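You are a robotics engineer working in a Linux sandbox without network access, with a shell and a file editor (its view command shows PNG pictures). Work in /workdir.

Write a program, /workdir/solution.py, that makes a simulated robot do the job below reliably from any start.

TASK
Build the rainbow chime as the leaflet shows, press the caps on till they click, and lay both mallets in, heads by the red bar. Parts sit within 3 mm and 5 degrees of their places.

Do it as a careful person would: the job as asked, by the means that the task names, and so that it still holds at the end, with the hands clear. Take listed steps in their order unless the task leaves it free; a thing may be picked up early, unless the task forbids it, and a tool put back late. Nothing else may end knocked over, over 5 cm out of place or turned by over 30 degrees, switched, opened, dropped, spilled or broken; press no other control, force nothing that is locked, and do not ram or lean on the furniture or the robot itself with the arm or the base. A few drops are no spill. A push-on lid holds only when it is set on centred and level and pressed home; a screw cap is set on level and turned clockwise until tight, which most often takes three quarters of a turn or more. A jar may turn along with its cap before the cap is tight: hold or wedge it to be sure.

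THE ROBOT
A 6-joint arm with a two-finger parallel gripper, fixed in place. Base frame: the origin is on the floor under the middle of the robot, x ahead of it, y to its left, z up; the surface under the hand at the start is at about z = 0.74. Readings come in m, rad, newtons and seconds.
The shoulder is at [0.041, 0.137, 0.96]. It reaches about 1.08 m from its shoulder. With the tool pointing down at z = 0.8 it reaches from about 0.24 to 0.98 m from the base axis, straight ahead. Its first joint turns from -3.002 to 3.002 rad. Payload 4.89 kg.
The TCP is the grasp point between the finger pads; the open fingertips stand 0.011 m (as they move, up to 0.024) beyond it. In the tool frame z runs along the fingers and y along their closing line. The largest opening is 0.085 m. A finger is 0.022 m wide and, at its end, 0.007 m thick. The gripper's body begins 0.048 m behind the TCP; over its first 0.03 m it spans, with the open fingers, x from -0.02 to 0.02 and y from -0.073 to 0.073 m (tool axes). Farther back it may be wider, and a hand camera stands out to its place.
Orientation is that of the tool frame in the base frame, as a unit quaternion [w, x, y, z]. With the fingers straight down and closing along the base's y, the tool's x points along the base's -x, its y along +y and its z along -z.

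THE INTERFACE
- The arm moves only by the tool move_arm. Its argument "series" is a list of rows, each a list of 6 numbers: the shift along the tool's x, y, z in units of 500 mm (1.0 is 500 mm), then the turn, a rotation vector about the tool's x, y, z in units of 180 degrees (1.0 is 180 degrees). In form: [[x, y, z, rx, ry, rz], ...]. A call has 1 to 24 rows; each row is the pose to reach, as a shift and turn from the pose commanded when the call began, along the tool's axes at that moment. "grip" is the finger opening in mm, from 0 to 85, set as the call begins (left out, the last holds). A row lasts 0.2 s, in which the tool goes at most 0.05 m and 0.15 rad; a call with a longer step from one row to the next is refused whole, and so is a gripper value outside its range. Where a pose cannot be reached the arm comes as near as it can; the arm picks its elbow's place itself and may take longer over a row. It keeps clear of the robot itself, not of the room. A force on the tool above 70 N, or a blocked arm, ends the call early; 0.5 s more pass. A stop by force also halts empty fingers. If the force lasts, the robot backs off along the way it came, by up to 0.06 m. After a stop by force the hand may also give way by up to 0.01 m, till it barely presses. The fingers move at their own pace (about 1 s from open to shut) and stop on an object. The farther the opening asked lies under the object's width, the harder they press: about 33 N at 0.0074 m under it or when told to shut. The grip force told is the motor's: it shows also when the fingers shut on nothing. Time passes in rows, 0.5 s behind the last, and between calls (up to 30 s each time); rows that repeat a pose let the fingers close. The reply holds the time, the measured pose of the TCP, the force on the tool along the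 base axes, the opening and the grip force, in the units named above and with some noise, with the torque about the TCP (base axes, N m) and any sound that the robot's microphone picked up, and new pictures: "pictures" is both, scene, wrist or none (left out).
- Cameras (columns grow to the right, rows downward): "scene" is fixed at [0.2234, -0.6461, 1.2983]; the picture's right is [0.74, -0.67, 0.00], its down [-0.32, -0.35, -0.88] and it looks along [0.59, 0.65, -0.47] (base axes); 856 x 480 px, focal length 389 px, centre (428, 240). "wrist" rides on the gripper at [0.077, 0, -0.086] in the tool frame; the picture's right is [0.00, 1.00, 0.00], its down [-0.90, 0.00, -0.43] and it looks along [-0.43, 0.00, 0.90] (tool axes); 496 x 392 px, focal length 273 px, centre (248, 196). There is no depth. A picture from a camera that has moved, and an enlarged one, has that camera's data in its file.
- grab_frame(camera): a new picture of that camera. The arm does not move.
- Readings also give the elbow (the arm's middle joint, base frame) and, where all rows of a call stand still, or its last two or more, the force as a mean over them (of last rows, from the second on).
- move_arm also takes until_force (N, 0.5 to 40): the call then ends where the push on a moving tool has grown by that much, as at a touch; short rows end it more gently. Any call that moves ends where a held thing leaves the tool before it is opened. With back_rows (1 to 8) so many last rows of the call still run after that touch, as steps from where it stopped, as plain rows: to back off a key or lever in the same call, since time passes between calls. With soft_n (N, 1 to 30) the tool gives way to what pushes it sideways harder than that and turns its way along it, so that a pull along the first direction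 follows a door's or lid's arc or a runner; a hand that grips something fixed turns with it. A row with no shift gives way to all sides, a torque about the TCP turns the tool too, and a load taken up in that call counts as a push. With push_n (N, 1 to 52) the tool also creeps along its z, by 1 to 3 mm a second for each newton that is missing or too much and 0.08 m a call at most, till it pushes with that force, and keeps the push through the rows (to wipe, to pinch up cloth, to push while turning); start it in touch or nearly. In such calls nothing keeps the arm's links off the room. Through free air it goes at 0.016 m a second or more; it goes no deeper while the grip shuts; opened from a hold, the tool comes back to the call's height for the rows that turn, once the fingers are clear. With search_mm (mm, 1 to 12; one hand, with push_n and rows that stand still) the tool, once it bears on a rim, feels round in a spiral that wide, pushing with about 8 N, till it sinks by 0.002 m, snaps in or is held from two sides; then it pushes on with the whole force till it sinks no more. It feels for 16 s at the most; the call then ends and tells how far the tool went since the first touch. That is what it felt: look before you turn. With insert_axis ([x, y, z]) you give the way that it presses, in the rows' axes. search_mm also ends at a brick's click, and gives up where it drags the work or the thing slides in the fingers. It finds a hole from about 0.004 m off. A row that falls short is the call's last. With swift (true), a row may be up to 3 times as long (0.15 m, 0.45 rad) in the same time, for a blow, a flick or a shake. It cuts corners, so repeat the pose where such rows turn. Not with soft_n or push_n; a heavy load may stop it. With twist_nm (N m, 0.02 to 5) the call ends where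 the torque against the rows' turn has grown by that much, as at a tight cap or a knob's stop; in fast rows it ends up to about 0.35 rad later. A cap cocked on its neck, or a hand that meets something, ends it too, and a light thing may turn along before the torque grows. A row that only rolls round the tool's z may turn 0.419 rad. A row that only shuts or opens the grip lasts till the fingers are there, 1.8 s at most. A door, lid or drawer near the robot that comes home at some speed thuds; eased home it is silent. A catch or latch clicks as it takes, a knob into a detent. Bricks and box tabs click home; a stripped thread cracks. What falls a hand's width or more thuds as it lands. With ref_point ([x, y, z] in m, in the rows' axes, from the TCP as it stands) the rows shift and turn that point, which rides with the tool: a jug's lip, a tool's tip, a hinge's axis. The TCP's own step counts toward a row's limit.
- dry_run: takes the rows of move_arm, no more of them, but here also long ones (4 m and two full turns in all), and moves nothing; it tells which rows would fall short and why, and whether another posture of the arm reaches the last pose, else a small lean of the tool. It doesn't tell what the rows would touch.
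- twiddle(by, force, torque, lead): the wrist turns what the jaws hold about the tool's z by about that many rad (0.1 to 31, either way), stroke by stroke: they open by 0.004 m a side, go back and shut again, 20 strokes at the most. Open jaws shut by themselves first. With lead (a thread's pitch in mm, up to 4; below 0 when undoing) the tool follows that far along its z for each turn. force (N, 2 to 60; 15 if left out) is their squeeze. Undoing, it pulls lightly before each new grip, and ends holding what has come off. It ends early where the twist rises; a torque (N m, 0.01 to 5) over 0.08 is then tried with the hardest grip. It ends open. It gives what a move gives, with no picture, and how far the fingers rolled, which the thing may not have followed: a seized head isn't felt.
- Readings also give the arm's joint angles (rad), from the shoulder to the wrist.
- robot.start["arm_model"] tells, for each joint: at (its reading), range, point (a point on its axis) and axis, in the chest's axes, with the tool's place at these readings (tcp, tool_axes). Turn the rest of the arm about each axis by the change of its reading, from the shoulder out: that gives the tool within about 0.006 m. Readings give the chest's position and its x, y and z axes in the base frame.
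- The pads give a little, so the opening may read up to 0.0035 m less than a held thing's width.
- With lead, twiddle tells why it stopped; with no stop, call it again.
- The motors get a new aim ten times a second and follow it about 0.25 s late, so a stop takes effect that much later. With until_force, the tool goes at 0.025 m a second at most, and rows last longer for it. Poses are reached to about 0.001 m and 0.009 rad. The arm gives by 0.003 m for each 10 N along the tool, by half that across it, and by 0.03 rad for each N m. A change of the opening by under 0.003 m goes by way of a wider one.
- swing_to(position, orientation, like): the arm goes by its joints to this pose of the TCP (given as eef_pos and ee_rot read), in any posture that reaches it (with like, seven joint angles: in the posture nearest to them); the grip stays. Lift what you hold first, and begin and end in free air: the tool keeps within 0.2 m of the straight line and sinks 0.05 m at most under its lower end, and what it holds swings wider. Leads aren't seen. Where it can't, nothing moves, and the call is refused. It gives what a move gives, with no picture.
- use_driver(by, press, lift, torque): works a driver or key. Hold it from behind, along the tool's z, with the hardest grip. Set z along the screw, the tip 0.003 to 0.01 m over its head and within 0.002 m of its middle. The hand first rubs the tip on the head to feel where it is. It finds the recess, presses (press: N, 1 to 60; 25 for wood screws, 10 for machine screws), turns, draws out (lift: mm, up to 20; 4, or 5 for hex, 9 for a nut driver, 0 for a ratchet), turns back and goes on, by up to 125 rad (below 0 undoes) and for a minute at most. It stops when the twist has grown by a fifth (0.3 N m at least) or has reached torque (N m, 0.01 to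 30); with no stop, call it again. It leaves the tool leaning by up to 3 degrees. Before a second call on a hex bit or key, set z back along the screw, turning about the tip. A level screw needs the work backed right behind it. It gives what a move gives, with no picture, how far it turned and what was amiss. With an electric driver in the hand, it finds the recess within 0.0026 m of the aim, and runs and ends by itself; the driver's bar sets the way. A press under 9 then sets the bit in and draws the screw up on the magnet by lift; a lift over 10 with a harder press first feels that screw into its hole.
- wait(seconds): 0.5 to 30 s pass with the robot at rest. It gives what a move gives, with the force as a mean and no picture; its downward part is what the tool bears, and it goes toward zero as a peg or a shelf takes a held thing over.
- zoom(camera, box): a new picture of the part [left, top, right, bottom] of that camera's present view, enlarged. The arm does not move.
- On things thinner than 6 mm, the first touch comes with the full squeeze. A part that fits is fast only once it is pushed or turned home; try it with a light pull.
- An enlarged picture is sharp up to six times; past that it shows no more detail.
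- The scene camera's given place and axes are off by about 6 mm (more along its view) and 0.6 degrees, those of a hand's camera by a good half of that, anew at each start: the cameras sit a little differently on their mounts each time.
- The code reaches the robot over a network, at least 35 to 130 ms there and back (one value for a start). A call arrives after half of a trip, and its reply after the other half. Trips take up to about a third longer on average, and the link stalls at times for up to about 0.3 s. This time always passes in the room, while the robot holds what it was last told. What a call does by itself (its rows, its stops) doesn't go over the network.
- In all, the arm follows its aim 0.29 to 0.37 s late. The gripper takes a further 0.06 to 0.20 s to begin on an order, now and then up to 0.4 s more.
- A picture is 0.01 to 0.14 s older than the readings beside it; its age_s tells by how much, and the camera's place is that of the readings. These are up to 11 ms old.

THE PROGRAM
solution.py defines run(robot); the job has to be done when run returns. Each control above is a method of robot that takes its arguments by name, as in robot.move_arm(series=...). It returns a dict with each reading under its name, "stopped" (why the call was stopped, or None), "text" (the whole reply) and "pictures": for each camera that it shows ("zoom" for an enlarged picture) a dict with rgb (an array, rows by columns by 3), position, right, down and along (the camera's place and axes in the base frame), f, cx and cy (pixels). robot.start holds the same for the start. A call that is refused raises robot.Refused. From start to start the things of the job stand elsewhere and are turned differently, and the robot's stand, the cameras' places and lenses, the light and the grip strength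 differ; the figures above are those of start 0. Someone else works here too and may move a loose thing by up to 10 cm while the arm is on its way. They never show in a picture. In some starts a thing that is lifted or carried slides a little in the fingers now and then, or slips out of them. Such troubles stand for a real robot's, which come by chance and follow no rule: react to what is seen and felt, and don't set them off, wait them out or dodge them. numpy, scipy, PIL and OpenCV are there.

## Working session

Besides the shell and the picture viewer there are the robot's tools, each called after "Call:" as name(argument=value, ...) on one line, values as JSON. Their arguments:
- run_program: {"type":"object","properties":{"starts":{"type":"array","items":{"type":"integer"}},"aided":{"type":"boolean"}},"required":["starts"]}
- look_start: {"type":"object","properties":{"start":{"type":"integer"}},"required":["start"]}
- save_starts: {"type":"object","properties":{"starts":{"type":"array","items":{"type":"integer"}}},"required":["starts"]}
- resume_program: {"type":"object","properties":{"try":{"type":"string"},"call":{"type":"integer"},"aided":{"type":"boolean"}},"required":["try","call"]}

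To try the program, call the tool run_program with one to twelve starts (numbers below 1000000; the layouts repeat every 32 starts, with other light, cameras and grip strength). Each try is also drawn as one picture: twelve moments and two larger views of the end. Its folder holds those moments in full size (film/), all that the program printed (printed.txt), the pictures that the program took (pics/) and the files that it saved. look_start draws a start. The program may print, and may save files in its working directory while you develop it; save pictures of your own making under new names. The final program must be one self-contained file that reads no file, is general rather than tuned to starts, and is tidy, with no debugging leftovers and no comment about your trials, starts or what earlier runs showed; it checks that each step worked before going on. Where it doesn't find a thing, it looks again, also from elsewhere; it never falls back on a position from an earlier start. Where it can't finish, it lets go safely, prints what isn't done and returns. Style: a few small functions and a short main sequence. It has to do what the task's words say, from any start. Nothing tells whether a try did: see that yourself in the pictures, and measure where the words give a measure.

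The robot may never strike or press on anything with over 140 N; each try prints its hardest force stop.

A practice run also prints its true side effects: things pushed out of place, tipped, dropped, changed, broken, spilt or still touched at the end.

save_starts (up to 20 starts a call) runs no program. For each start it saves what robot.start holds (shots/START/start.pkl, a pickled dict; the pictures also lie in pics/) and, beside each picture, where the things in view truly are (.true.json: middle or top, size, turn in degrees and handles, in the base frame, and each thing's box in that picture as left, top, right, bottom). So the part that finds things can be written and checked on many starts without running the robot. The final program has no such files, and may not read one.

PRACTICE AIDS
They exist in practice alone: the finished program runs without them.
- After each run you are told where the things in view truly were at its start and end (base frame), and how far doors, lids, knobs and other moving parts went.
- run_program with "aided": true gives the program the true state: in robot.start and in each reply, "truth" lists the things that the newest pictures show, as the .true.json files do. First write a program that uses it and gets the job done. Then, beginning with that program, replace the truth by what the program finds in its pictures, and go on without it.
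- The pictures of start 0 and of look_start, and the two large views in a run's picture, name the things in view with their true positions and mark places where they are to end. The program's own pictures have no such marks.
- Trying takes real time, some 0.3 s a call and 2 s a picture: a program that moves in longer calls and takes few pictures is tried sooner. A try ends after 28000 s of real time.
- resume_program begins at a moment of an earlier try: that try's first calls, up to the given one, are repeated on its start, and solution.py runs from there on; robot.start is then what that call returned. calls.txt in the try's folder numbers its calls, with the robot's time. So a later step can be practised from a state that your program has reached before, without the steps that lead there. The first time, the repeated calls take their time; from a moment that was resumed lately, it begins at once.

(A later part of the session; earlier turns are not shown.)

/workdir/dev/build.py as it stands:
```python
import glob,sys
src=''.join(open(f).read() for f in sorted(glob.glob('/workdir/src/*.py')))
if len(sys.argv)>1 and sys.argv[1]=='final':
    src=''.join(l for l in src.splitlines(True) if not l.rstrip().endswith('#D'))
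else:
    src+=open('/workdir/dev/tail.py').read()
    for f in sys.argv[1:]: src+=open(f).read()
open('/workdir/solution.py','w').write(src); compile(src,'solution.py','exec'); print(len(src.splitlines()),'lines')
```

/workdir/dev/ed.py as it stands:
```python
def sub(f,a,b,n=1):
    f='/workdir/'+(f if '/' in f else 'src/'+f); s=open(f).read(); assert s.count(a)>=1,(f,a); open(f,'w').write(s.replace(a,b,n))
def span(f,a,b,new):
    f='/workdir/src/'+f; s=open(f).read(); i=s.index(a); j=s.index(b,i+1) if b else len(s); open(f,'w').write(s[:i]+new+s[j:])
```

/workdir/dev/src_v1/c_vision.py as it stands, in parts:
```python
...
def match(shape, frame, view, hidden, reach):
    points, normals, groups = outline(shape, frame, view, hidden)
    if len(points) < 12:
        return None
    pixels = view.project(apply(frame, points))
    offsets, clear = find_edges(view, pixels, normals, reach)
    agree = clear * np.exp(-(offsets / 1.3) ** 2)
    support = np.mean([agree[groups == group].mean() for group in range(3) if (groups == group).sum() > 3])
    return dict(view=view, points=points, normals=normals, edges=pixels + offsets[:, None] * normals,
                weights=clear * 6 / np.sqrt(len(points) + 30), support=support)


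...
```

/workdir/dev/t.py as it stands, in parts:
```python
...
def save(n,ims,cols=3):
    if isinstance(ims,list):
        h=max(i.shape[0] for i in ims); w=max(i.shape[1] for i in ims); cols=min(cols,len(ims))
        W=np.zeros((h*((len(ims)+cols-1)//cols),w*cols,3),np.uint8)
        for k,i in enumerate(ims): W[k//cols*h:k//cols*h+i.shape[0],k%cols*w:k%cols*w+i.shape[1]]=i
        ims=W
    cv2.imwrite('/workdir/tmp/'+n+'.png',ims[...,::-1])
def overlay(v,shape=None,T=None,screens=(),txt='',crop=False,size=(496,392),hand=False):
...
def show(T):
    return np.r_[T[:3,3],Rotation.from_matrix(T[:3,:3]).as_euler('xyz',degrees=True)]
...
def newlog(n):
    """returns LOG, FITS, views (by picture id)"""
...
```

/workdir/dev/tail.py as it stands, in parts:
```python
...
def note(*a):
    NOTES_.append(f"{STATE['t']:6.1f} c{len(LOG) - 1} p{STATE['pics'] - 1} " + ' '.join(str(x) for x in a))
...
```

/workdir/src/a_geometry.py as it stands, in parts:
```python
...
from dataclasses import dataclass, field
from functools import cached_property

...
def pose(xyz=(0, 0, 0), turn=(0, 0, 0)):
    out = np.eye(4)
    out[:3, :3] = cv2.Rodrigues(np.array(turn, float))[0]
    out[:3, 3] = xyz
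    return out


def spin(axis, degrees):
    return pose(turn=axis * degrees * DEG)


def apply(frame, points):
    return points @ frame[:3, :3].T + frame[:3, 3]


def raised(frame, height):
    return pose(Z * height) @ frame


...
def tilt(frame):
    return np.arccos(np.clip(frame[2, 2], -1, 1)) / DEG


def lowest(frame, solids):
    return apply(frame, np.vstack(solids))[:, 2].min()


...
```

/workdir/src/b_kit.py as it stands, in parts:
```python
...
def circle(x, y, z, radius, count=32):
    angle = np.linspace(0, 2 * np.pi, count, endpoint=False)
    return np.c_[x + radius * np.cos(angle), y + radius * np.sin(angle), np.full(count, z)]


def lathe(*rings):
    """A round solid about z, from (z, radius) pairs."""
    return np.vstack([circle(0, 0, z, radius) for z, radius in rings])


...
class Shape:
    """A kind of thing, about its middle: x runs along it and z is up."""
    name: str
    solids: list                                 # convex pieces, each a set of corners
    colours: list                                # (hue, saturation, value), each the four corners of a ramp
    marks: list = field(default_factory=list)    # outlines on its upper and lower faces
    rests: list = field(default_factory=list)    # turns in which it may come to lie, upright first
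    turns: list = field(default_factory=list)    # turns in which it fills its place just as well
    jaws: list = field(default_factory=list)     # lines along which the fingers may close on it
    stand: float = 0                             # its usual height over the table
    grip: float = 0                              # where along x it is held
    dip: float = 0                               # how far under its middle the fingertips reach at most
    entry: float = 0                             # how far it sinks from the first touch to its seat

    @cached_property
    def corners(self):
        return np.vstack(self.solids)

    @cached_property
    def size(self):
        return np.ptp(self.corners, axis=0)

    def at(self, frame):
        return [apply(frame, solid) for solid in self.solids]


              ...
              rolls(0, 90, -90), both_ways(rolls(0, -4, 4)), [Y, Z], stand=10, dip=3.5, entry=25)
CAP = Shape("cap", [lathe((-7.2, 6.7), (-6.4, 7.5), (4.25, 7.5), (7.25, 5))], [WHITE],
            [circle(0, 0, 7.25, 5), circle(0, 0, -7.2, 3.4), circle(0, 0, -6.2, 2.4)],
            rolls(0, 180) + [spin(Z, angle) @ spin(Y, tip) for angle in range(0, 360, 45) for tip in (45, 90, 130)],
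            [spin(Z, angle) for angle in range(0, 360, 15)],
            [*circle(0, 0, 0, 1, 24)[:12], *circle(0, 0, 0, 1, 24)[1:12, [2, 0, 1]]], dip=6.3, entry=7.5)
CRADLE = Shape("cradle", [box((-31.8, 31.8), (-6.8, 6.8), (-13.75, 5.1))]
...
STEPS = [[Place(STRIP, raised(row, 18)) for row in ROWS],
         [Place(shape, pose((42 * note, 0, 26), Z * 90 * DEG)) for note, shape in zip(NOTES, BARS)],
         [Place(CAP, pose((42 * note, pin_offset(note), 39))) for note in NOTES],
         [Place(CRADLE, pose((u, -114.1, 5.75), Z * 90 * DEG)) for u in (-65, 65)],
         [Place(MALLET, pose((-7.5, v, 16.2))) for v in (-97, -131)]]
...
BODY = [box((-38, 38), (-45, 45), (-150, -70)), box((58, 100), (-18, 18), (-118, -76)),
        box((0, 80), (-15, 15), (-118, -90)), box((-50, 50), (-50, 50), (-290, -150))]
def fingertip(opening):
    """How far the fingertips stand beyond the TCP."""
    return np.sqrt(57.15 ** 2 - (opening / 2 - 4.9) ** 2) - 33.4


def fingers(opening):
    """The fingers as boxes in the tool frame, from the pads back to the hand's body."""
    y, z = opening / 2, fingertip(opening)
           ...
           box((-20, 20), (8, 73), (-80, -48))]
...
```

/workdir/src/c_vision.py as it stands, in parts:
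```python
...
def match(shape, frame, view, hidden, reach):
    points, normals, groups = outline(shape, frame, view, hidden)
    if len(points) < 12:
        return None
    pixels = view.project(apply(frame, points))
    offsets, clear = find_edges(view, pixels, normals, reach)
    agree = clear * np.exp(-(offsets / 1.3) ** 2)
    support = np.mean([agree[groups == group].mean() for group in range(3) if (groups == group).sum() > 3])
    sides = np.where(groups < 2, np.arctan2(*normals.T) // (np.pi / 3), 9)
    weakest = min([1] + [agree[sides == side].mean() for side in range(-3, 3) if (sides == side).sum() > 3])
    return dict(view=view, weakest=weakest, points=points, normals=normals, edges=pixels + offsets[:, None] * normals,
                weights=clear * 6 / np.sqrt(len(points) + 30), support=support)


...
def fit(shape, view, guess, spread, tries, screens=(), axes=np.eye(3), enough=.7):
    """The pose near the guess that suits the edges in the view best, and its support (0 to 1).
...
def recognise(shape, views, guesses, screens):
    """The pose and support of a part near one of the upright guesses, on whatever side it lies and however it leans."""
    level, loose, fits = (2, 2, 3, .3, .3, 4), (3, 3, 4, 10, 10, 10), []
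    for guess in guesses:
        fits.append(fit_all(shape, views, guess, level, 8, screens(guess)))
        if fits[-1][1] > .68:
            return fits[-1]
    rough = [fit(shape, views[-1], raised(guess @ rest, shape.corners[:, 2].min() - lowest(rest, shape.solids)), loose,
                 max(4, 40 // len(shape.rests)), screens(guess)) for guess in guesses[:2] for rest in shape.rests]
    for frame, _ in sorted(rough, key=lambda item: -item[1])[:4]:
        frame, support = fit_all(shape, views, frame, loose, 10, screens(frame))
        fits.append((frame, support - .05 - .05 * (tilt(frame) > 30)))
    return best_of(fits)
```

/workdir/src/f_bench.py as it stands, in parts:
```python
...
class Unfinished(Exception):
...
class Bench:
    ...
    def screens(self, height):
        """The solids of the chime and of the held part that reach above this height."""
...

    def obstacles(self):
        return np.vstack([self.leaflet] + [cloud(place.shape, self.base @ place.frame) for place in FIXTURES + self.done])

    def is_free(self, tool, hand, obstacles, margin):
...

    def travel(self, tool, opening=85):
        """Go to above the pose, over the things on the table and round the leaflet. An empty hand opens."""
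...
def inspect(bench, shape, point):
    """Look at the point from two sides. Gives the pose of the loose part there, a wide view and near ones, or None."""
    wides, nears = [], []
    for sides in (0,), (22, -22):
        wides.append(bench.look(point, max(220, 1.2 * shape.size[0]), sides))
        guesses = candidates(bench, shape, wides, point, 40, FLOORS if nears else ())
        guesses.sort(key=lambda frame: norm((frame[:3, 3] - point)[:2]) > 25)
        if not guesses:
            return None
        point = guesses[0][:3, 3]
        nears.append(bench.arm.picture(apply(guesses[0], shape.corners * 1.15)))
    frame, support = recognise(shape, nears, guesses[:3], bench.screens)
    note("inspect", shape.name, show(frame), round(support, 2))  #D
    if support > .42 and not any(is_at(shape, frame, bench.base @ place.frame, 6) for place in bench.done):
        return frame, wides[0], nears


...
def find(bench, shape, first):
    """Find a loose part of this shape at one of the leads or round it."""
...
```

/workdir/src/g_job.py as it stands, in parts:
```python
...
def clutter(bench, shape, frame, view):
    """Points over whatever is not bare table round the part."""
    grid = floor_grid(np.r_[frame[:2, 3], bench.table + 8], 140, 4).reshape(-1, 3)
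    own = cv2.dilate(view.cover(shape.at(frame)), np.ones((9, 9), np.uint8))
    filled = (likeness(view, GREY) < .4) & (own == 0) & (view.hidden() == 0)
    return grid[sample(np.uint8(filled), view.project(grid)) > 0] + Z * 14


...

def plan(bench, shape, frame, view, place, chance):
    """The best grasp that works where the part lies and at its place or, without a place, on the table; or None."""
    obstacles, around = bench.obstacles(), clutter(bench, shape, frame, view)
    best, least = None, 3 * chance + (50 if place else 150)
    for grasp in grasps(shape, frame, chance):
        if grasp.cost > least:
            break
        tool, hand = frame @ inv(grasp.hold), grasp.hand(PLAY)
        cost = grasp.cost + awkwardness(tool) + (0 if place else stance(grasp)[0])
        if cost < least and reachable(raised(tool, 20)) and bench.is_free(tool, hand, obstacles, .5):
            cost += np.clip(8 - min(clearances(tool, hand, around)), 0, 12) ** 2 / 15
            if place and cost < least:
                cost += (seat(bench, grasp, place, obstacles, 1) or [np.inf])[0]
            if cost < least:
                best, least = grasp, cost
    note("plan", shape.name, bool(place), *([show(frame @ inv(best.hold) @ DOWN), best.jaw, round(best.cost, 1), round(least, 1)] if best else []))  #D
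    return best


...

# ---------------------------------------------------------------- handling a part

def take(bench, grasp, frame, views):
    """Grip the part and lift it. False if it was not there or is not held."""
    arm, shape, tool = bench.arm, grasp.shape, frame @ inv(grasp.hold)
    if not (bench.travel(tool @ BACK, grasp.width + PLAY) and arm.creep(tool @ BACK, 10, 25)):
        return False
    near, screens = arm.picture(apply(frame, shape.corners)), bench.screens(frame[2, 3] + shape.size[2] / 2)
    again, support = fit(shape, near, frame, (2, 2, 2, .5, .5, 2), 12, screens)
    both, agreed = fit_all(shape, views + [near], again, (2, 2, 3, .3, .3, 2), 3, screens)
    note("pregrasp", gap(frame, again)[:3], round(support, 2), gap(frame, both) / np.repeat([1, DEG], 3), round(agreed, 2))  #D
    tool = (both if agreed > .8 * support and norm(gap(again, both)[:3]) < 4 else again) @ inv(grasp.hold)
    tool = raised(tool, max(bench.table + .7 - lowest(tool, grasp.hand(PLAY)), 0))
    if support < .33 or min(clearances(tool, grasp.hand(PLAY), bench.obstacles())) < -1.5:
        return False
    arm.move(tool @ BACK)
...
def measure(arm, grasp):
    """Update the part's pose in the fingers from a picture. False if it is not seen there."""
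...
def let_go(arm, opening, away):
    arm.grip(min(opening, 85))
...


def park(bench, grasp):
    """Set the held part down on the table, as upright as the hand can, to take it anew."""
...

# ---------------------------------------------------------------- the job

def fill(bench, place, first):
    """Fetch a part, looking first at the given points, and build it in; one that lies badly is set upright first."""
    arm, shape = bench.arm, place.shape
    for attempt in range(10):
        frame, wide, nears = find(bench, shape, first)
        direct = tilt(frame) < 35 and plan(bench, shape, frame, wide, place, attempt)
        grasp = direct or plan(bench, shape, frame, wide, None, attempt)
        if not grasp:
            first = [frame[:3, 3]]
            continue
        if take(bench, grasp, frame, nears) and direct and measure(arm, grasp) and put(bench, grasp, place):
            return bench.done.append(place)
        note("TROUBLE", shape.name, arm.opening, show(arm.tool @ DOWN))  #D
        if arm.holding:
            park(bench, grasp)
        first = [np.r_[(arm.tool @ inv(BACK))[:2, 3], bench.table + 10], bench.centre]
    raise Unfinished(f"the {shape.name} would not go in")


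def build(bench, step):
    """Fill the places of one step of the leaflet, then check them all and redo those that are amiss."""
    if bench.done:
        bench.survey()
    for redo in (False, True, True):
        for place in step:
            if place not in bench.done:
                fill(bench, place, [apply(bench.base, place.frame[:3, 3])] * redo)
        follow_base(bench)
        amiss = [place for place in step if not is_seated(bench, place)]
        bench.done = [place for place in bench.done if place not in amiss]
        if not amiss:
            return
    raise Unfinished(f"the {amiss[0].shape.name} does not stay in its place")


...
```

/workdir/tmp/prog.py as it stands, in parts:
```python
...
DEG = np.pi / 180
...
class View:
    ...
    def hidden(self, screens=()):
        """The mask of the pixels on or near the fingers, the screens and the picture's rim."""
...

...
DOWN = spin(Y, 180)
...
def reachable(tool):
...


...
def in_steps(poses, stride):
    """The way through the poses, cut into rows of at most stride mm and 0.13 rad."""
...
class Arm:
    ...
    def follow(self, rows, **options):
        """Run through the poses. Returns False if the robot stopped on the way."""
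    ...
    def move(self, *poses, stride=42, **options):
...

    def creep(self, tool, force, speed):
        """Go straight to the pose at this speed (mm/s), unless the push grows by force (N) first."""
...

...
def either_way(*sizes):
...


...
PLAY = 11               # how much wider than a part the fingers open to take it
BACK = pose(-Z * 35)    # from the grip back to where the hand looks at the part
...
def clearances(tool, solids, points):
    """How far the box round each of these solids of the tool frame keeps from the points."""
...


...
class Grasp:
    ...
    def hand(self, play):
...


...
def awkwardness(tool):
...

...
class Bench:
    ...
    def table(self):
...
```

```bash
cd /workdir/dev; cat t.py; ls -la ../runs | tail -30; ls ../runs/012* | head -30
```

```text
"""offline helpers on top of the real sources"""
import glob,pickle,sys,os,time,json
src=''.join(open(f).read() for f in sorted(glob.glob('/workdir/src/*.py')))
open('/workdir/tmp/prog.py','w').write(src)
sys.path.insert(0,'/workdir/tmp')
from prog import *
import prog
prog.note=lambda *a: print(*a) if VERB else None
VERB=0
np.set_printoptions(precision=2,suppress=True,linewidth=200)
M0=pose((2.543,.62,1.61),(.43e-3,2.46e-3,4.75e-3))
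def load(n): return pickle.load(open(glob.glob(f'/workdir/runs/{n}*/log.pkl')[0],'rb'))
def toolpose(r):
    q=r['ee_rot']; return pose(np.array(r['eef_pos'])*1000,Rotation.from_quat([*q[1:],q[0]]).as_rotvec())
def oldviews(L,mount):
    p=L[0]['pictures']['wrist']; mount=pose(pose(turn=camera_turn(p))[:3,:3].T@(np.array(p['position'])-L[0]['eef_pos'])*1000)@mount
    out=[]
    for r in L:
        if 'eef_pos' in r: last=r
        for k,p in r['pictures'].items():
            if k!='scene':
                v=View(p,toolpose(last),last['width']*1000,mount); v.tag=r['tag']; v.raw=p['rgb']; v.truth=r.get('truth'); v.kind=k; out.append(v)
    return out
def save(n,ims,cols=3):
    if isinstance(ims,list):
        h=max(i.shape[0] for i in ims); w=max(i.shape[1] for i in ims); cols=min(cols,len(ims))
        W=np.zeros((h*((len(ims)+cols-1)//cols),w*cols,3),np.uint8)
        for k,i in enumerate(ims): W[k//cols*h:k//cols*h+i.shape[0],k%cols*w:k%cols*w+i.shape[1]]=i
        ims=W
    cv2.imwrite('/workdir/tmp/'+n+'.png',ims[...,::-1])
def overlay(v,shape=None,T=None,screens=(),txt='',crop=False,size=(496,392),hand=False):
    im=v.raw.copy(); s=1; o=np.zeros(2)
    if shape is not None:
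        hid=v.hidden(screens); m=match(shape,T,v,hid,2)
        px=v.project(apply(T,shape.corners))
        if crop:
            lo,hi=np.clip(px.min(0)-12,0,[495,391]),np.clip(px.max(0)+12,0,[495,391]); s=min(size[0]/(hi[0]-lo[0]+1),size[1]/(hi[1]-lo[1]+1),8); o=(lo+hi)/2-np.array(size)/2/s
    if not crop or shape is None: s=size[0]/496
    im=cv2.warpAffine(im,np.array([[s,0,-o[0]*s],[0,s,-o[1]*s]]),size,flags=cv2.INTER_CUBIC)
    if hand:
        for sol in fingers(v.opening):
            cv2.polylines(im,[cv2.convexHull(np.int32((v.project(apply(v.tool,sol))-o)*s))],True,(0,255,255),1)
    if shape is not None and m:
        p=v.project(apply(T,m['points'])); d=norm(m['edges']-p,axis=1)
        for q,e,w in zip(p,d,m['weights']):
            cv2.circle(im,tuple(np.int32((q-o)*s*8)),8,(0,255,0) if e<1 and w>0 else (255,0,255),-1,cv2.LINE_AA,3)
    cv2.putText(im,txt,(3,13),0,.45,(0,0,0),3); cv2.putText(im,txt,(3,13),0,.45,(255,255,0),1)
    return im
def show(T):
    return np.r_[T[:3,3],Rotation.from_matrix(T[:3,:3]).as_euler('xyz',degrees=True)]
prog.show=show
def newlog(n):
    """returns LOG, FITS, views (by picture id)"""
    L,F=load(n); V=[]
    for i,r in enumerate(L):
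        if 'eef_pos' in r: last=r
        for k,p in r['pictures'].items(): V.append((i,p,last))
    class Lazy:
        def __len__(s): return len(V)
        def __call__(s,i,mount=None):
            c,p,last=V[i]; p=dict(p); p['rgb']=cv2.imdecode(p['rgb'],1)
            v=View(p,toolpose(last),last['width']*1000,F[-1]['mount'] if mount is None else mount); v.id=i; v.call=c; return v
    return L,F,Lazy()
SH={s.name:s for s in BARS+[STRIP,CAP,CRADLE,MALLET,BASE]}
def fitpic(f,V,**k):
    v=V(f['views'][-1],f['mount'])
    return overlay(v,SH[f['shape']],f['out'][0],f['screens'],txt=f"p{v.id} {f['by']} {f['out'][1]:.2f}",**k)
drwxr-xr-x  2 agent agent 4096 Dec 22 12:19 006_start4
drwxr-xr-x  2 agent agent 4096 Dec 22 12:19 006_start5
drwxr-xr-x  2 agent agent 4096 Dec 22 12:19 006_start8
drwxr-xr-x  2 agent agent 4096 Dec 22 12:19 006_start9
drwxr-xr-x  2 agent agent 4096 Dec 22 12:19 007_start0
drwxr-xr-x  2 agent agent 4096 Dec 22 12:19 008_start0
drwxr-xr-x  2 agent agent 4096 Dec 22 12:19 008_start1
drwxr-xr-x  2 agent agent 4096 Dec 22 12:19 008_start2
drwxr-xr-x  2 agent agent 4096 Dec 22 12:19 008_start4
drwxr-xr-x  2 agent agent 4096 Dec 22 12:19 009_start10
drwxr-xr-x  2 agent agent 4096 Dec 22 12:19 009_start11
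drwxr-xr-x  2 agent agent 4096 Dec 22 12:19 009_start12
drwxr-xr-x  2 agent agent 4096 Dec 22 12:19 009_start13
drwxr-xr-x  2 agent agent 4096 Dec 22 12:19 009_start14
drwxr-xr-x  2 agent agent 4096 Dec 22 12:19 009_start15
drwxr-xr-x  2 agent agent 4096 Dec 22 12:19 009_start3
drwxr-xr-x  2 agent agent 4096 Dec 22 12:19 009_start5
drwxr-xr-x  2 agent agent 4096 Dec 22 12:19 009_start6
drwxr-xr-x  2 agent agent 4096 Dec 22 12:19 009_start7
drwxr-xr-x  2 agent agent 4096 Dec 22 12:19 009_start8
drwxr-xr-x  2 agent agent 4096 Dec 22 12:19 009_start9
drwxr-xr-x  2 agent agent 4096 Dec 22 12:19 010_start10
drwxr-xr-x  2 agent agent 4096 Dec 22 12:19 010_start11
drwxr-xr-x  2 agent agent 4096 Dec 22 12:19 010_start8
drwxr-xr-x  2 agent agent 4096 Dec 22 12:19 011_start32
drwxr-xr-x  2 agent agent 4096 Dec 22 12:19 011_start33
drwxr-xr-x  2 agent agent 4096 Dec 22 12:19 011_start34
drwxr-xr-x  2 agent agent 4096 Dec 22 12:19 011_start35
drwxr-xr-x  4 agent agent 4096 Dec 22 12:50 012_start35
drwxr-xr-x  4 agent agent 4096 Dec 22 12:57 012_start36
../runs/012_start35:
calls.txt
film
film.png
log.pkl
notes.txt
pics
printed.txt
solution.py

../runs/012_start36:
calls.txt
film
film.png
log.pkl
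notes.txt
pics
printed.txt
solution.py
```

```bash
cd /workdir/dev; cat > /tmp/e1.py <<'EOF'
from ed import *
sub('b_kit.py','lathe((-7.2, 6.7), (-6.4, 7.5), (4.25, 7.5), (7.25, 5))','lathe((-7.45, 6.85), (-6.8, 7.5), (4.45, 7.5), (7.45, 5))')
sub('b_kit.py','[circle(0, 0, 7.25, 5), circle(0, 0, -7.2, 3.4), circle(0, 0, -6.2, 2.4)]','[circle(0, 0, 7.45, 5), circle(0, 0, -7.45, 3.4), circle(0, 0, -6.45, 2.4)]')
sub('b_kit.py','dip=6.3, entry=7.5','dip=6.2, entry=7.5')
sub('c_vision.py','''    sides = np.where(groups < 2, np.arctan2(*normals.T) // (np.pi / 3), 9)
    weakest = min([1] + [agree[sides == side].mean() for side in range(-3, 3) if (sides == side).sum() > 3])
''','')
sub('c_vision.py','view=view, weakest=weakest, points','view=view, points')
sub('c_vision.py','''    """The pose and support of a part near one of the upright guesses, on whatever side it lies and however it leans."""
''','''    """The pose and support of a part near one of the upright guesses, on whatever side it lies and however it leans.

    screens(pose) gives what may hide a part in that pose.
    """
''')
sub('f_bench.py','''    def obstacles(self):''','''    def screens_of(self, shape, frame):
        return self.screens(frame[2, 3] + shape.size[2] / 2)

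    def obstacles(self):''')
sub('f_bench.py','recognise(shape, nears, guesses[:3], bench.screens)','recognise(shape, nears, guesses[:3], partial(bench.screens_of, shape))')
sub('a_geometry.py','import cached_property','import cached_property, partial')
sub('g_job.py','bench.screens(frame[2, 3] + shape.size[2] / 2)','bench.screens_of(shape, frame)')
sub('g_job.py','''

# ---------------------------------------------------------------- the job
''','''

def drag(bench, shape, frame, shift):
    """Press the shut fingers on a part that lies too hemmed in to be gripped, and slide it along."""
    arm, obstacles = bench.arm, bench.obstacles()
    top = np.r_[frame[:2, 3], apply(frame, shape.corners)[:, 2].max() + 1]
    tools = [pose(top) @ spin(Z, yaw) @ DOWN @ spin(Y, lean) @ pose((-11 * np.sign(lean), 0, -fingertip(0)))
             for yaw in range(0, 360, 15) for lean in either_way(15, 30)]
    for tool in sorted(tools, key=awkwardness):
        if all(bench.is_free(end, fingers(0) + BODY, obstacles, 0) for end in (tool, pose(shift) @ tool)):
            note("drag", shape.name, show(tool @ DOWN), shift)  #D
            if bench.travel(tool, 0) and arm.creep(raised(tool, 4), 4, 25):
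                arm.creep(raised(tool, -12), 3, 6)
                arm.follow(in_steps([arm.aim, arm.aim, pose(shift) @ arm.aim], 3), push_n=5)
                note("dragged", arm.tool[:3, 3] - tool[:3, 3], arm.force)  #D
            return arm.move(raised(arm.aim, 30), stride=12)


# ---------------------------------------------------------------- the job
''')
sub('g_job.py','''

# ---------------------------------------------------------------- handling a part
''','''

def way_out(bench, shape, frame):
    """The level shift that takes the part farthest from what stands round it."""
    walls = bench.obstacles()
    walls = walls[walls[:, 2] > lowest(frame, shape.solids) + 3] * (1, 1, 0) + Z * frame[2, 3]
    return max(circle(0, 0, 0, 30), key=lambda shift: sum(
        min(clearances(pose(shift * share) @ frame, shape.solids, walls)) / share for share in (.2, .5, 1)))


# ---------------------------------------------------------------- handling a part
''')
sub('g_job.py','''        if not grasp:
            first = [frame[:3, 3]]
            continue
        if take(''','''        if not grasp:
            drag(bench, shape, frame, way_out(bench, shape, frame))
        elif take(''')
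EOF
PYTHONPATH=. python /tmp/e1.py; sed -i 's/^        ws=.*//; ' v5.py; cat > v5.py <<'EOF'
from t import *
ims=[]
for run in sys.argv[1:]:
    L,F,V=newlog(run); G={}
    for f in F:
        if f['by'] in('attempt',) and f['shape']=='cap':
            g=G.setdefault(tuple(f['views']),[])
            if tilt(f['guess'])<.01: g.append(f)
    for ids,fs in G.items():
        f=fs[0]; vs=[V(i,f['mount']) for i in ids]
        t0=time.time(); fr,s=recognise(CAP,vs,[f['guess'] for f in fs],lambda h:f['screens']); t0=time.time()-t0
        own=[fit(CAP,v,fr,(1,1,1,3,3,3),2,f['screens'])[0] for v in vs]
        if .3<s<.7: ims.append(overlay(vs[-1],CAP,own[-1],crop=True,size=(186,147),txt=f'{ids[-1]} {s:.2f} {tilt(fr):.0f}'))
        print(ids[-1],round(s,2),round(tilt(fr)),round(t0),end=' | ')
save('m',ims,8)
EOF
time python v5.py 012_start35 012_start36
```

```text
22 0.79 0 0 | 30 0.82 0 0 | 38 0.77 0 0 | 45 0.25 100 3 | 50 0.75 90 2 | 55 0.81 0 0 | 63 0.78 0 0 | 70 0.23 0 3 | 75 0.79 0 0 | 83 0.78 0 0 | 92 0.77 0 0 | 101 0.8 0 0 | 110 0.8 0 0 | 118 0.79 0 0 | 124 0.75 91 2 | 129 0.79 0 0 | 137 0.81 0 0 | 143 0.31 83 2 | 148 0.25 109 3 | 152 0.38 94 3 | 156 0.22 0 3 | 164 0.77 0 0 | 22 0.8 0 0 | 28 0.78 0 0 | 36 0.24 89 3 | 41 0.78 0 0 | 47 0.33 69 2 | 52 0.71 128 2 | 57 0.66 89 3 | 62 0.76 0 0 | 70 0.79 0 0 | 76 0.22 84 3 | 81 0.59 90 3 | 86 0.76 0 0 | 94 0.81 0 0 | 100 0.24 69 3 | 105 0.73 46 2 | 109 0.2 81 3 | 113 0.39 104 3 | 119 0.27 67 3 | 123 0.27 99 3 | 127 0.81 0 0 | 135 0.78 0 0 | 143 0.78 90 2 | 148 0.78 0 0 | 156 0.82 0 0 | 164 0.81 90 3 | 169 0.77 1 0 | 177 0.73 46 2 | 182 0.73 46 2 | 186 0.21 84 3 | 190 0.34 92 3 | 196 0.27 48 3 | 200 0.38 66 3 | 205 0.38 96 3 | 209 0.36 63 3 | 213 0.5 63 3 | 217 0.72 46 2 | 222 0.73 46 2 | 226 0.32 81 3 | 230 0.29 68 3 | 237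 0.29 98 3 | 241 0.28 80 3 | 254 0.72 46 2 | 259 0.72 46 2 | 263 0.29 108 3 | 267 0.3 59 3 | 
real	1m51.330s
user	1m51.207s
sys	0m0.204s
```

View /workdir/tmp/m.png

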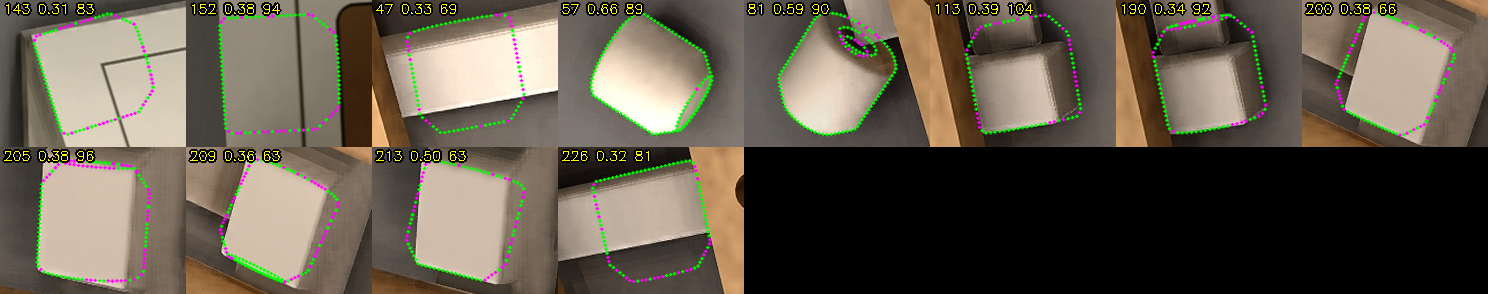

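```bash
cd /workdir/dev; cat > /tmp/e2.py <<'EOF'
from ed import *
sub('b_kit.py','''to its seat
''','''to its seat
    sure: float = .45                            # the share of its edges that must be seen to know it
''')
sub('b_kit.py','dip=6.2, entry=7.5','dip=6.2, entry=7.5, sure=.54')
sub('f_bench.py','support > .42 and','support > shape.sure and')
span('g_job.py','def fill(','def build(','''def fill(bench, place, first):
    """Fetch a part, looking first at the given points, and build it in; one that lies badly is put right first."""
    arm, shape = bench.arm, place.shape
    for attempt in range(10):
        frame, wide, nears = find(bench, shape, first)
        direct = tilt(frame) < 35 and plan(bench, shape, frame, wide, place, attempt)
        grasp = direct or plan(bench, shape, frame, wide, None, attempt)
        if not grasp:
            drag(bench, shape, frame, way_out(bench, shape, frame))
        elif take(bench, grasp, frame, nears) and direct and measure(arm, grasp) and put(bench, grasp, place):
            return bench.done.append(place)
        note("TROUBLE", shape.name, arm.opening, show(arm.tool @ DOWN))  #D
        if arm.holding:
            park(bench, grasp)
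        first = [np.r_[(arm.tool @ inv(BACK))[:2, 3], bench.table + 10], bench.centre]
    raise Unfinished(f"the {shape.name} would not go in")


''')
EOF
PYTHONPATH=. python /tmp/e2.py
cat > hook_edge.py <<'EOF'


# ---- development only: lay a part near the base's edge and slide it against it, to practise freeing it
EDGED = None
_put = put
def put(bench, grasp, place):
    global EDGED
    arm, shape = bench.arm, place.shape
    if EDGED is None:
        R = np.random.default_rng(int(abs(bench.base[:3, 3].sum()) * 1000))
        EDGED = {'R': R, 'left': [step[R.integers(len(step))] for step in STEPS]}
    if place not in EDGED['left']:
        return _put(bench, grasp, place)
    EDGED['left'].remove(place)
    opts = []
    for (u, v, a), out in [((154.7, -40, 90), X), ((-154.7, -40, 90), -X), ((0, 74.7, 0), Y), ((0, -154.7, 0), -Y)]:
        for flip in (0, 180):
            fr = bench.base @ pose(np.array([u, v, -18 - shape.corners[:, 2].min()]) + out * (shape.size[1] / 2 + 26), Z * (a + flip) * DEG)
            tool = fr @ inv(grasp.hold)
            if reachable(raised(tool, 20)) and bench.is_free(raised(tool, 2), grasp.hand(PLAY), bench.obstacles(), 0):
                opts.append((norm(fr[:2, 3]) + 5 * awkwardness(tool), tool, fr, bench.base[:3, :3] @ out))
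    if not opts:
        note('DROP no edge', shape.name)
        return _put(bench, grasp, place)
    _, tool, fr, out = min(opts, key=lambda o: o[0])
    bench.travel(tool)
    if arm.creep(raised(tool, 8), 6, 25):
        arm.creep(raised(tool, -2), 3, 8)
    let_go(arm, arm.opening + PLAY, arm.aim @ BACK)
    note('DROP at edge', shape.name, show(fr))
    drag(bench, shape, fr, -out * 24.5)
    return False
EOF
python build.py hook_edge.py
```

```text
1264 lines
```

Call:
run_program(starts=[32,33], aided=true)

```text
start 32: the program ran to its end; ended at 560 s after 400 calls; force stops 0; side effects: none; picture: runs/013_start32/film.png
truly, at the start (base frame, m): chime base middle [0.759, 0.169, 0.769], turned -98.0 degrees; cork strip middle [0.721, -0.058, 0.754], turned -5.0 degrees; cork strip middle [0.717, -0.105, 0.754], turned -5.0 degrees; red chime bar middle [0.803, 0.462, 0.754], turned -87.0 degrees; orange chime bar middle [0.653, 0.455, 0.754], turned -87.0 degrees; yellow chime bar middle [0.903, 0.467, 0.754], turned -87.0 degrees; green chime bar middle [0.703, 0.458, 0.754], turned -87.0 degrees; teal chime bar middle [0.604, 0.453, 0.754], turned -87.0 degrees; blue chime bar middle [0.853, 0.465, 0.754], turned -87.0 degrees; purple chime bar middle [0.753, 0.46, 0.754], turned -87.0 degrees; mallet cradle middle [0.63, -0.289, 0.754], turned 133.0 degrees; mallet cradle middle [0.924, -0.261, 0.754], turned -45.0 degrees; chime mallet middle [0.538, 0.16, 0.764], turned -95.0 degrees; chime mallet middle [0.574, 0.157, 0.764], turned -95.0 degrees; pin cap middle [0.883, -0.149, 0.747], turned 121.0 degrees; pin cap middle [0.817, -0.16, 0.747], turned -2.0 degrees
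truly, at the end (base frame, m): chime base middle [0.759, 0.169, 0.769], turned -98.0 degrees; cork strip middle [0.833, 0.159, 0.776], turned 79.0 degrees; cork strip middle [0.766, 0.169, 0.776], turned -96.0 degrees; red chime bar middle [0.818, 0.289, 0.784], turned 172.0 degrees; orange chime bar middle [0.811, 0.247, 0.784], turned 171.0 degrees; yellow chime bar middle [0.603, 0.195, 0.744], turned -102.0 degrees; green chime bar middle [0.703, 0.458, 0.754], turned -87.0 degrees; teal chime bar middle [0.603, 0.453, 0.754], turned -87.0 degrees; blue chime bar middle [0.853, 0.465, 0.754], turned -87.0 degrees; purple chime bar middle [0.753, 0.46, 0.754], turned -87.0 degrees; mallet cradle middle [0.63, -0.289, 0.754], turned 133.0 degrees; mallet cradle middle [0.924, -0.261, 0.754], turned -45.0 degrees; chime mallet middle [0.534, 0.16, 0.764], turned -90.0 degrees; chime mallet middle [0.57, 0.159, 0.764], turned -91.0 degrees; mallet rest middle [0.552, 0.152, 0.754], turned -90.0 degrees; strip rest middle [0.719, -0.081, 0.745], turned -95.0 degrees
Stopped: the yellow bar would not go in. Not built in: yellow bar, green bar, teal bar, blue bar, purple bar, cap, cap, cap, cap, cap, cap, cap, cradle, cradle, mallet, mallet.
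troubles 14 calls 401

start 33: the program ran to its end; ended at 250 s after 186 calls; force stops 0; side effects: none; picture: runs/013_start33/film.png
truly, at the start (base frame, m): chime base middle [0.766, 0.028, 0.769], turned -86.0 degrees; cork strip middle [0.723, -0.177, 0.754], turned 1.0 degrees; cork strip middle [0.724, -0.224, 0.754], turned 1.0 degrees; red chime bar middle [0.764, 0.315, 0.754], turned -104.0 degrees; orange chime bar middle [0.619, 0.351, 0.754], turned -104.0 degrees; yellow chime bar middle [0.861, 0.291, 0.754], turned -104.0 degrees; green chime bar middle [0.667, 0.339, 0.754], turned -104.0 degrees; teal chime bar middle [0.57, 0.363, 0.754], turned -104.0 degrees; blue chime bar middle [0.813, 0.303, 0.754], turned -104.0 degrees; purple chime bar middle [0.716, 0.327, 0.754], turned -104.0 degrees; mallet cradle middle [0.859, -0.352, 0.754], turned 50.0 degrees; mallet cradle middle [0.746, -0.461, 0.754], turned 47.0 degrees; chime mallet middle [0.564, -0.003, 0.764], turned -86.0 degrees; chime mallet middle [0.601, 0.0, 0.764], turned -86.0 degrees; pin cap middle [0.86, -0.288, 0.747], turned 79.0 degrees; pin cap middle [0.854, -0.416, 0.747], turned -147.0 degrees
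truly, at the end (base frame, m): 
Stopped: the cork strip would not go in. Not built in: cork strip, cork strip, red bar, orange bar, yellow bar, green bar, teal bar, blue bar, purple bar, cap, cap, cap, cap, cap, cap, cap, cradle, cradle, mallet, mallet.
troubles 10 calls 187
```

```bash
cd /workdir/runs; grep -n -A45 'DROP' 013_start32/notes.txt | grep -v spot | cut -c1-170 | sed 's/  */ /g' | head -90; echo ======; grep -A22 DROP 013_start33/notes.txt | grep -v spot| cut -c1-170 | sed 's/  */ /g'
```

```text
32: 124.2 c88 p32 DROP at edge cork strip [612.2 190.9 744. -0. -0. -98.3]
33- 124.2 c88 p32 drag cork strip [595.4 190.9 768.9 0. -15. 0. ] [24.25 -3.52 -0. ]
34- 136.2 c93 p32 dragged [24.16 -3.18 2.12] [-1.9 0.2 2. ]
35- 137.7 c94 p32 TROUBLE cork strip 0.3 [620.4 188.6 800.1 -0.3 -14.8 0.1]
38- 142.7 c101 p36 inspect cork strip [634.4 189.3 743.4 -0.9 0.1 81.7] 0.78
39- 142.7 c101 p36 plan cork strip True
40- 142.7 c101 p36 plan cork strip False
41- 142.7 c101 p36 drag cork strip [634.4 189.3 772.2 0. -0. 0. ] [-29.42 5.85 0. ]
42- 155.8 c105 p36 dragged [-28.15 6.34 -0.42] [ 2.2 -0.6 3.8]
43- 157.3 c106 p36 TROUBLE cork strip 0.1 [604.3 196.9 799.9 0. -0.1 -0.2]
46- 162.0 c113 p40 inspect cork strip [611.7 194.1 743.1 -0.9 0.2 81.7] 0.77
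47- 162.0 c113 p40 plan cork strip True [613.1 194.7 766.8 3.1 6. 82. ] [0. 1. 0.] 3.3 8.3
48- 168.4 c116 p41 pregrasp [-0.23 0.62 1.01] 0.9 [-0.07 0.48 1.09 -0.17 -0.15 0.06] 0.82
49- 175.3 c121 p41 blocked on the way down [ -0.11 -0.69 -16.67]
50- 176.4 c122 p41 TROUBLE cork strip 26.9 [614.8 199.5 801.8 2.7 5.7 82.2]
53- 182.2 c129 p45 inspect cork strip [611.5 194.2 743.8 -1.1 0.1 81.7] 0.78
54- 182.2 c129 p45 plan cork strip True [612.6 194. 766.4 -2.9 -0. -98.3] [-0. -1. -0.] 2.4 7.9
55- 189.8 c132 p46 pregrasp [-0.13 -0.11 0.73] 0.88 [-0.12 -0.06 0.07 -0.54 -0.03 0.02] 0.81
56- 195.3 c136 p46 blocked on the way down [ -1.1 0.18 -17.61]
57- 196.4 c137 p46 TROUBLE cork strip 27.0 [613.4 193. 800.7 -2.3 0.2 -98.2]
60- 203.6 c144 p50 inspect cork strip [611.7 194. 743. -1. 0.1 81.7] 0.77
61- 203.6 c144 p50 plan cork strip True [618.1 229.3 766.6 -3. -6. -98. ] [-0. -1. -0.] 6.3 10.3
62- 211.2 c147 p51 pregrasp [-0.13 0.1 1.37] 0.85 [-0.13 0.14 0.72 -0.53 -0.08 0.03] 0.8
63- 218.5 c152 p51 gripped 16.1 34.3 [-0.76 0.21 -0.27] [ 0.9 -0.1 0.2]
64- 220.4 c154 p52 hold [0.34 0.07 0.02] [ 0.26 0.24 -1.01] [0.86, 0.86] 0.86 16.1
65- 228.4 c158 p53 base check [-0. 0.02 -0.07 0. 0. 0.06] 0.82
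66- 229.9 c160 p54 hold [ 0.16 0.01 -0.02] [ 0.01 -0.05 0.01] [0.86, 0.86] 0.86 16.1
67- 236.3 c165 p54 entry [-0.43 0.17 -0.39 0.03 -0.18 -0.09]
68- 243.6 c167 p54 sunk [-0.05 0.61 0.72] [ 1.2 -1.2 0.8] 
69- 250.8 c172 p55 overview [ 0.07 0.03 0. -0. -0. -0.07] 0.85
70- 250.8 c173 p56 seated [-0.49 0.2 0.41 0.12 0.02 -0.16] 0.7 cork strip
71- 250.8 c174 p57 seated [-0.65 -0.16 0.42 -0.88 0.12 -0.04] 0.8 cork strip
75- 280.0 c198 p70 inspect red bar [803.7 462.7 753.2 -0.8 -0.1 92.6] 0.81
76- 280.0 c198 p70 plan red bar True [804.6 462.8 771. 3.2 0. 92.6] [0. 1. 0.] 0.3 2.4
77- 285.4 c201 p71 pregrasp [-0.07 0.43 0.52] 0.87 [ 0.02 0.19 0.31 -0.81 0.12 -0.04] 0.83
--
104: 385.5 c269 p88 DROP at edge yellow bar [607.8 192.1 743.8 0. 0. 81.6]
105- 385.5 c269 p88 drag yellow bar [607.8 192.1 772.2 0. -0. 0. ] [24.24 -3.58 -0. ]
106- 397.6 c274 p88 dragged [23.21 -2.65 -0.29] [-2.2 0.8 4.8]
107- 399.1 c275 p88 TROUBLE yellow bar 0.0 [631. 189.6 799.5 -0.1 -0.3 -0.1]
110- 403.5 c282 p92 inspect yellow bar [632.2 189.9 742.9 -0.7 0.7 79.6] 0.8
111- 403.5 c282 p92 plan yellow bar True
112- 403.5 c282 p92 plan yellow bar False
113- 403.5 c282 p92 drag yellow bar [632.2 189.9 772.3 0. -0. 0. ] [-29.42 5.85 0. ]
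114- 416.7 c286 p92 dragged [-29.89 7.12 -0.49] [ 1.6 -0.1 6. ]
115- 418.2 c287 p92 TROUBLE yellow bar 0.0 [601.5 197.8 799.2 -0.1 -0.2 -0.3]
118- 422.6 c294 p96 inspect yellow bar [602.9 195.4 742.7 -0.3 0.6 78. ] 0.82
119- 422.6 c294 p96 plan yellow bar True [602.9 196.2 765.5 -0.3 6. 77.9] [0. 1. 0.] 2.9 12.9
120- 428.8 c297 p97 pregrasp [-0.5 0.33 1.76] 0.84 [-0.17 0.25 0.61 -0.27 -0.54 0.23] 0.82
121- 434.1 c301 p97 blocked on the way down [ -0.34 0.81 -25.64]
122- 435.3 c302 p97 TROUBLE yellow bar 35.9 [601. 199.9 799.9 -0.9 5.3 78.3]
125- 440.9 c309 p101 inspect yellow bar [603. 195.2 742.7 -0.4 0.6 78. ] 0.82
126- 440.9 c309 p101 plan yellow bar True [606.1 210.9 764.3 -0.4 0. 78. ] [0. 1. 0.] 6.4 13.7
127- 447.1 c312 p102 pregrasp [-0.15 0.43 2.13] 0.82 [-0.07 0.35 0.92 -0.22 -0.48 0.21] 0.81
128- 451.2 c315 p102 blocked on the way down [ 0.39 -0.99 -25.23]
129- 452.3 c316 p102 TROUBLE yellow bar 35.6 [604.8 210. 799.6 -0.5 -0.6 78.2]
132- 457.7 c323 p106 inspect yellow bar [602.7 195.1 743.2 -0.9 0.5 78. ] 0.81
133- 457.7 c323 p106 plan yellow bar True [ 602.2 194.5 766. 0.9 6. -101.9] [-0. -1. -0.] 5.7 15.9
134- 465.3 c326 p107 pregrasp [-0.39 -0.01 0.74] 0.85 [-0.19 -0.01 0.1 -0.55 -0.38 0.18] 0.83
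135- 468.3 c328 p107 blocked on the way down [ -0.53 -0.8 -24.24]
136- 469.4 c329 p107 TROUBLE yellow bar 35.7 [ 598.9 190. 799.7 1.3 6.3 -101.8]
139- 476.6 c336 p111 inspect yellow bar [602.8 195.3 743. -0.6 0.5 78. ] 0.82
140- 476.6 c336 p111 plan yellow bar True [602.3 193.8 766.5 -0.6 -12. 78.1] [0. 1. 0.] 2.7 13.0
141- 482.7 c339 p112 pregrasp [-0.69 0.33 1.4 ] 0.81 [-0.15 0.23 0.52 -0.32 -0.43 0.17] 0.81
142- 487.0 c342 p112 blocked on the way down [ 0.3 0.17 -22.29]
143- 488.1 c343 p112 TROUBLE yellow bar 35.6 [599.3 185.8 800.6 -1. -12.3 78.1]
146- 493.7 c350 p116 inspect yellow bar [602.8 195.5 743.2 -0.7 0.6 78. ] 0.82
147- 493.7 c350 p116 plan yellow bar True [602.2 194. 766.7 -0.7 -12. 78.1] [0. 1. 0.] 3.7 13.9
148- 499.7 c353 p117 pregrasp [-0.81 0.33 1.35] 0.81 [-0.21 0.21 0.44 -0.59 -0.53 0.19] 0.81
149- 502.8 c355 p117 blocked on the way down [ -0.12 -0.53 -22.04]
======
 74.6 c56 p24 DROP at edge cork strip [618. 18.7 744. -0. 0. -86.4]
 74.6 c56 p24 drag cork strip [601.8 23.1 768.9 0. -15. -15. ] [24.45 1.56 -0. ]
 83.1 c60 p24 TROUBLE cork strip 0.0 [602.9 23.4 823.6 0. -14.9 -15.3]
 87.5 c67 p28 inspect cork strip [634.9 20.2 743.8 -0.4 0.1 93.7] 0.79
 87.5 c67 p28 plan cork strip True
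 87.5 c67 p28 plan cork strip False
 87.5 c67 p28 drag cork strip [634.9 20.2 772.6 0. 0. -15. ] [-30. 0. 0.]
 100.7 c71 p28 dragged [-28.16 -0.15 -0.89] [ 2.8 -0.9 5.6]
 102.2 c72 p28 TROUBLE cork strip 0.2 [605.3 19.5 799.7 0.2 0. -15.1]
 106.8 c79 p32 inspect cork strip [614.5 20.1 744.4 -0.3 0. 93.9] 0.82
 106.8 c79 p32 plan cork strip True [612.9 19.9 767. 4.3 0. -86.1] [-0. -1. -0.] 1.9 10.0
 114.2 c82 p33 pregrasp [ 0.19 -0.05 0.02] 0.88 [ 0. -0.05 -0.22 0.35 -0.06 -0. ] 0.84
 120.4 c87 p33 blocked on the way down [ 0.36 0.31 -21.13]
 121.5 c88 p33 TROUBLE cork strip 27.0 [609.7 19.6 801.6 4. -0.3 -86.5]
 127.6 c95 p37 inspect cork strip [614.8 20.2 743.9 -0.6 0.1 93.9] 0.8
 127.6 c95 p37 plan cork strip True [613. 20. 766.5 4.6 0. -86.1] [-0. -1. -0.] 2.3 10.4
 134.9 c98 p38 pregrasp [0.16 0.41 0.61] 0.89 [ 0.05 0.28 0.57 0.1 -0.22 0.02] 0.83
```

View /workdir/runs/013_start32/film.png

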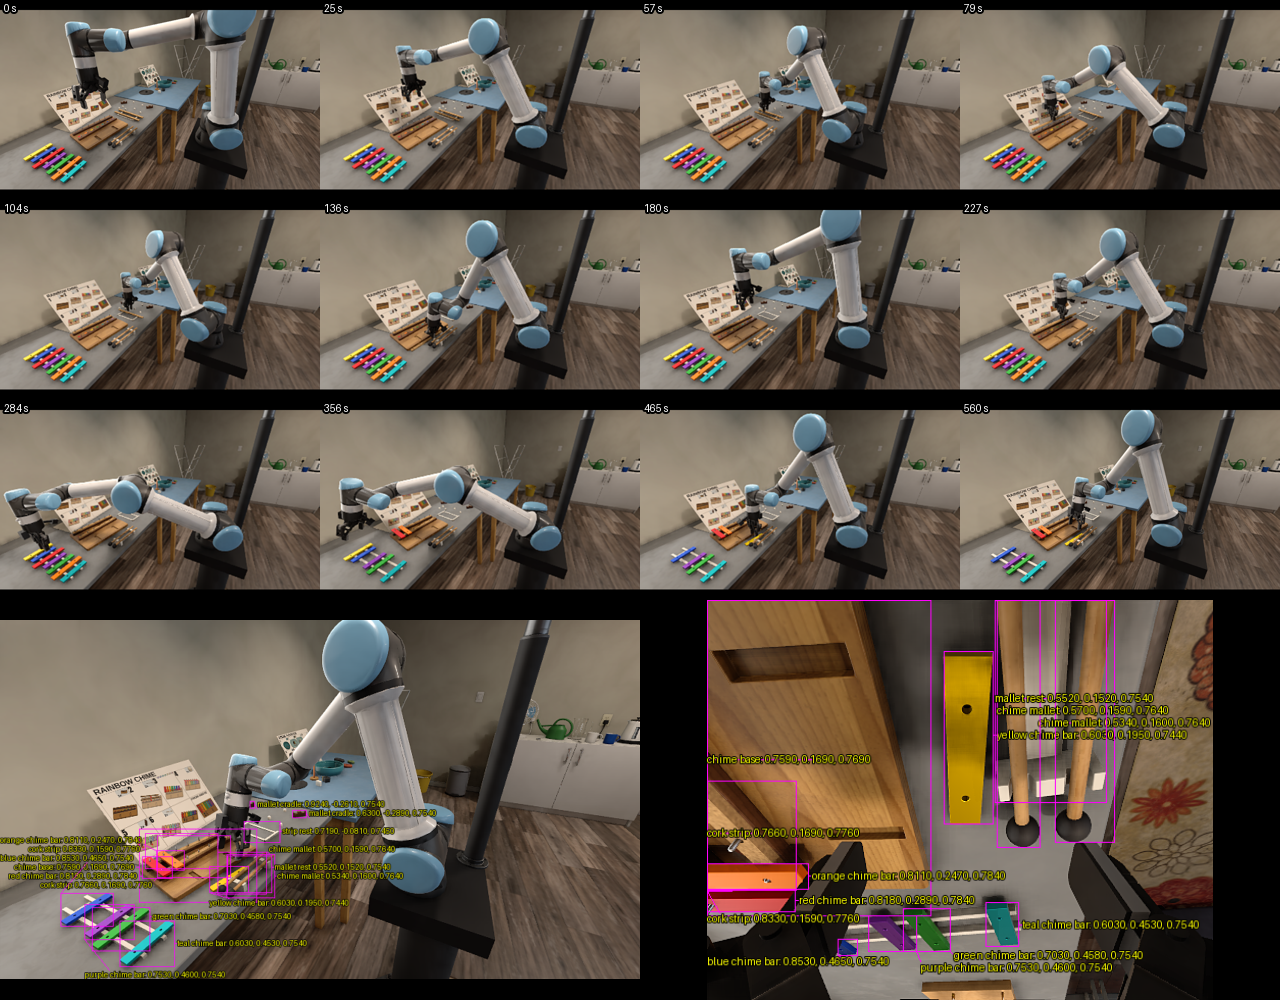

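```bash
cd /workdir/dev; cat > /tmp/e3.py <<'EOF'
from ed import *
sub('g_job.py','''    """Points over whatever is not bare table round the part."""''','''    """Points over whatever lies round the part and is neither the chime nor bare table."""''')
sub('g_job.py','(view.hidden() == 0)','(view.hidden(bench.screens(0)) == 0)')
sub('g_job.py','def plan(bench, shape, frame, view, place, chance):','def plan(bench, shape, frame, around, place, chance):')
sub('g_job.py','''    obstacles, around = bench.obstacles(), clutter(bench, shape, frame, view)
''','''    obstacles, on_table = bench.obstacles(), lowest(frame, shape.solids) < bench.table + 5
''')
sub('g_job.py','''            cost += np.clip(8 - min(clearances(tool, hand, around)), 0, 12) ** 2 / 15
''','''            room = min(clearances(tool, hand, around))
            cost += np.inf if on_table and room < 2 else np.clip(8 - room, 0, 12) ** 2 / 15
''')
span('g_job.py','def way_out(','\n\n# ------','''def way_out(bench, shape, frame, around):
    """The level shift that takes the part to where there is most room round its middle, without running into things."""
    walls = np.vstack([bench.obstacles(), around])
    walls = walls[walls[:, 2] > lowest(frame, shape.solids) + 3] * (1, 1, 0) + Z * frame[2, 3]

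    def merit(shift):
        rooms = [min(clearances(pose(shift * share) @ frame, shape.solids, walls)) for share in np.linspace(0, 1, 9)]
        room = norm(walls - frame[:3, 3] - shift, axis=1).min(initial=50)
        return room + 10 * min(min(rooms) - min(rooms[0], 5), 0) - norm(shift) / 15

    return max(np.vstack([circle(0, 0, 0, length, 48) for length in (20, 35, 60, 100)]), key=merit)
''')
sub('g_job.py','''        direct = tilt(frame) < 35 and plan(bench, shape, frame, wide, place, attempt)
        grasp = direct or plan(bench, shape, frame, wide, None, attempt)
''','''        around = clutter(bench, shape, frame, wide)
        direct = tilt(frame) < 35 and plan(bench, shape, frame, around, place, attempt)
        grasp = direct or plan(bench, shape, frame, around, None, attempt)
''')
sub('g_job.py','way_out(bench, shape, frame))','way_out(bench, shape, frame, around))')
EOF
PYTHONPATH=. python /tmp/e3.py; python build.py hook_edge.py
```

```text
1271 lines
```

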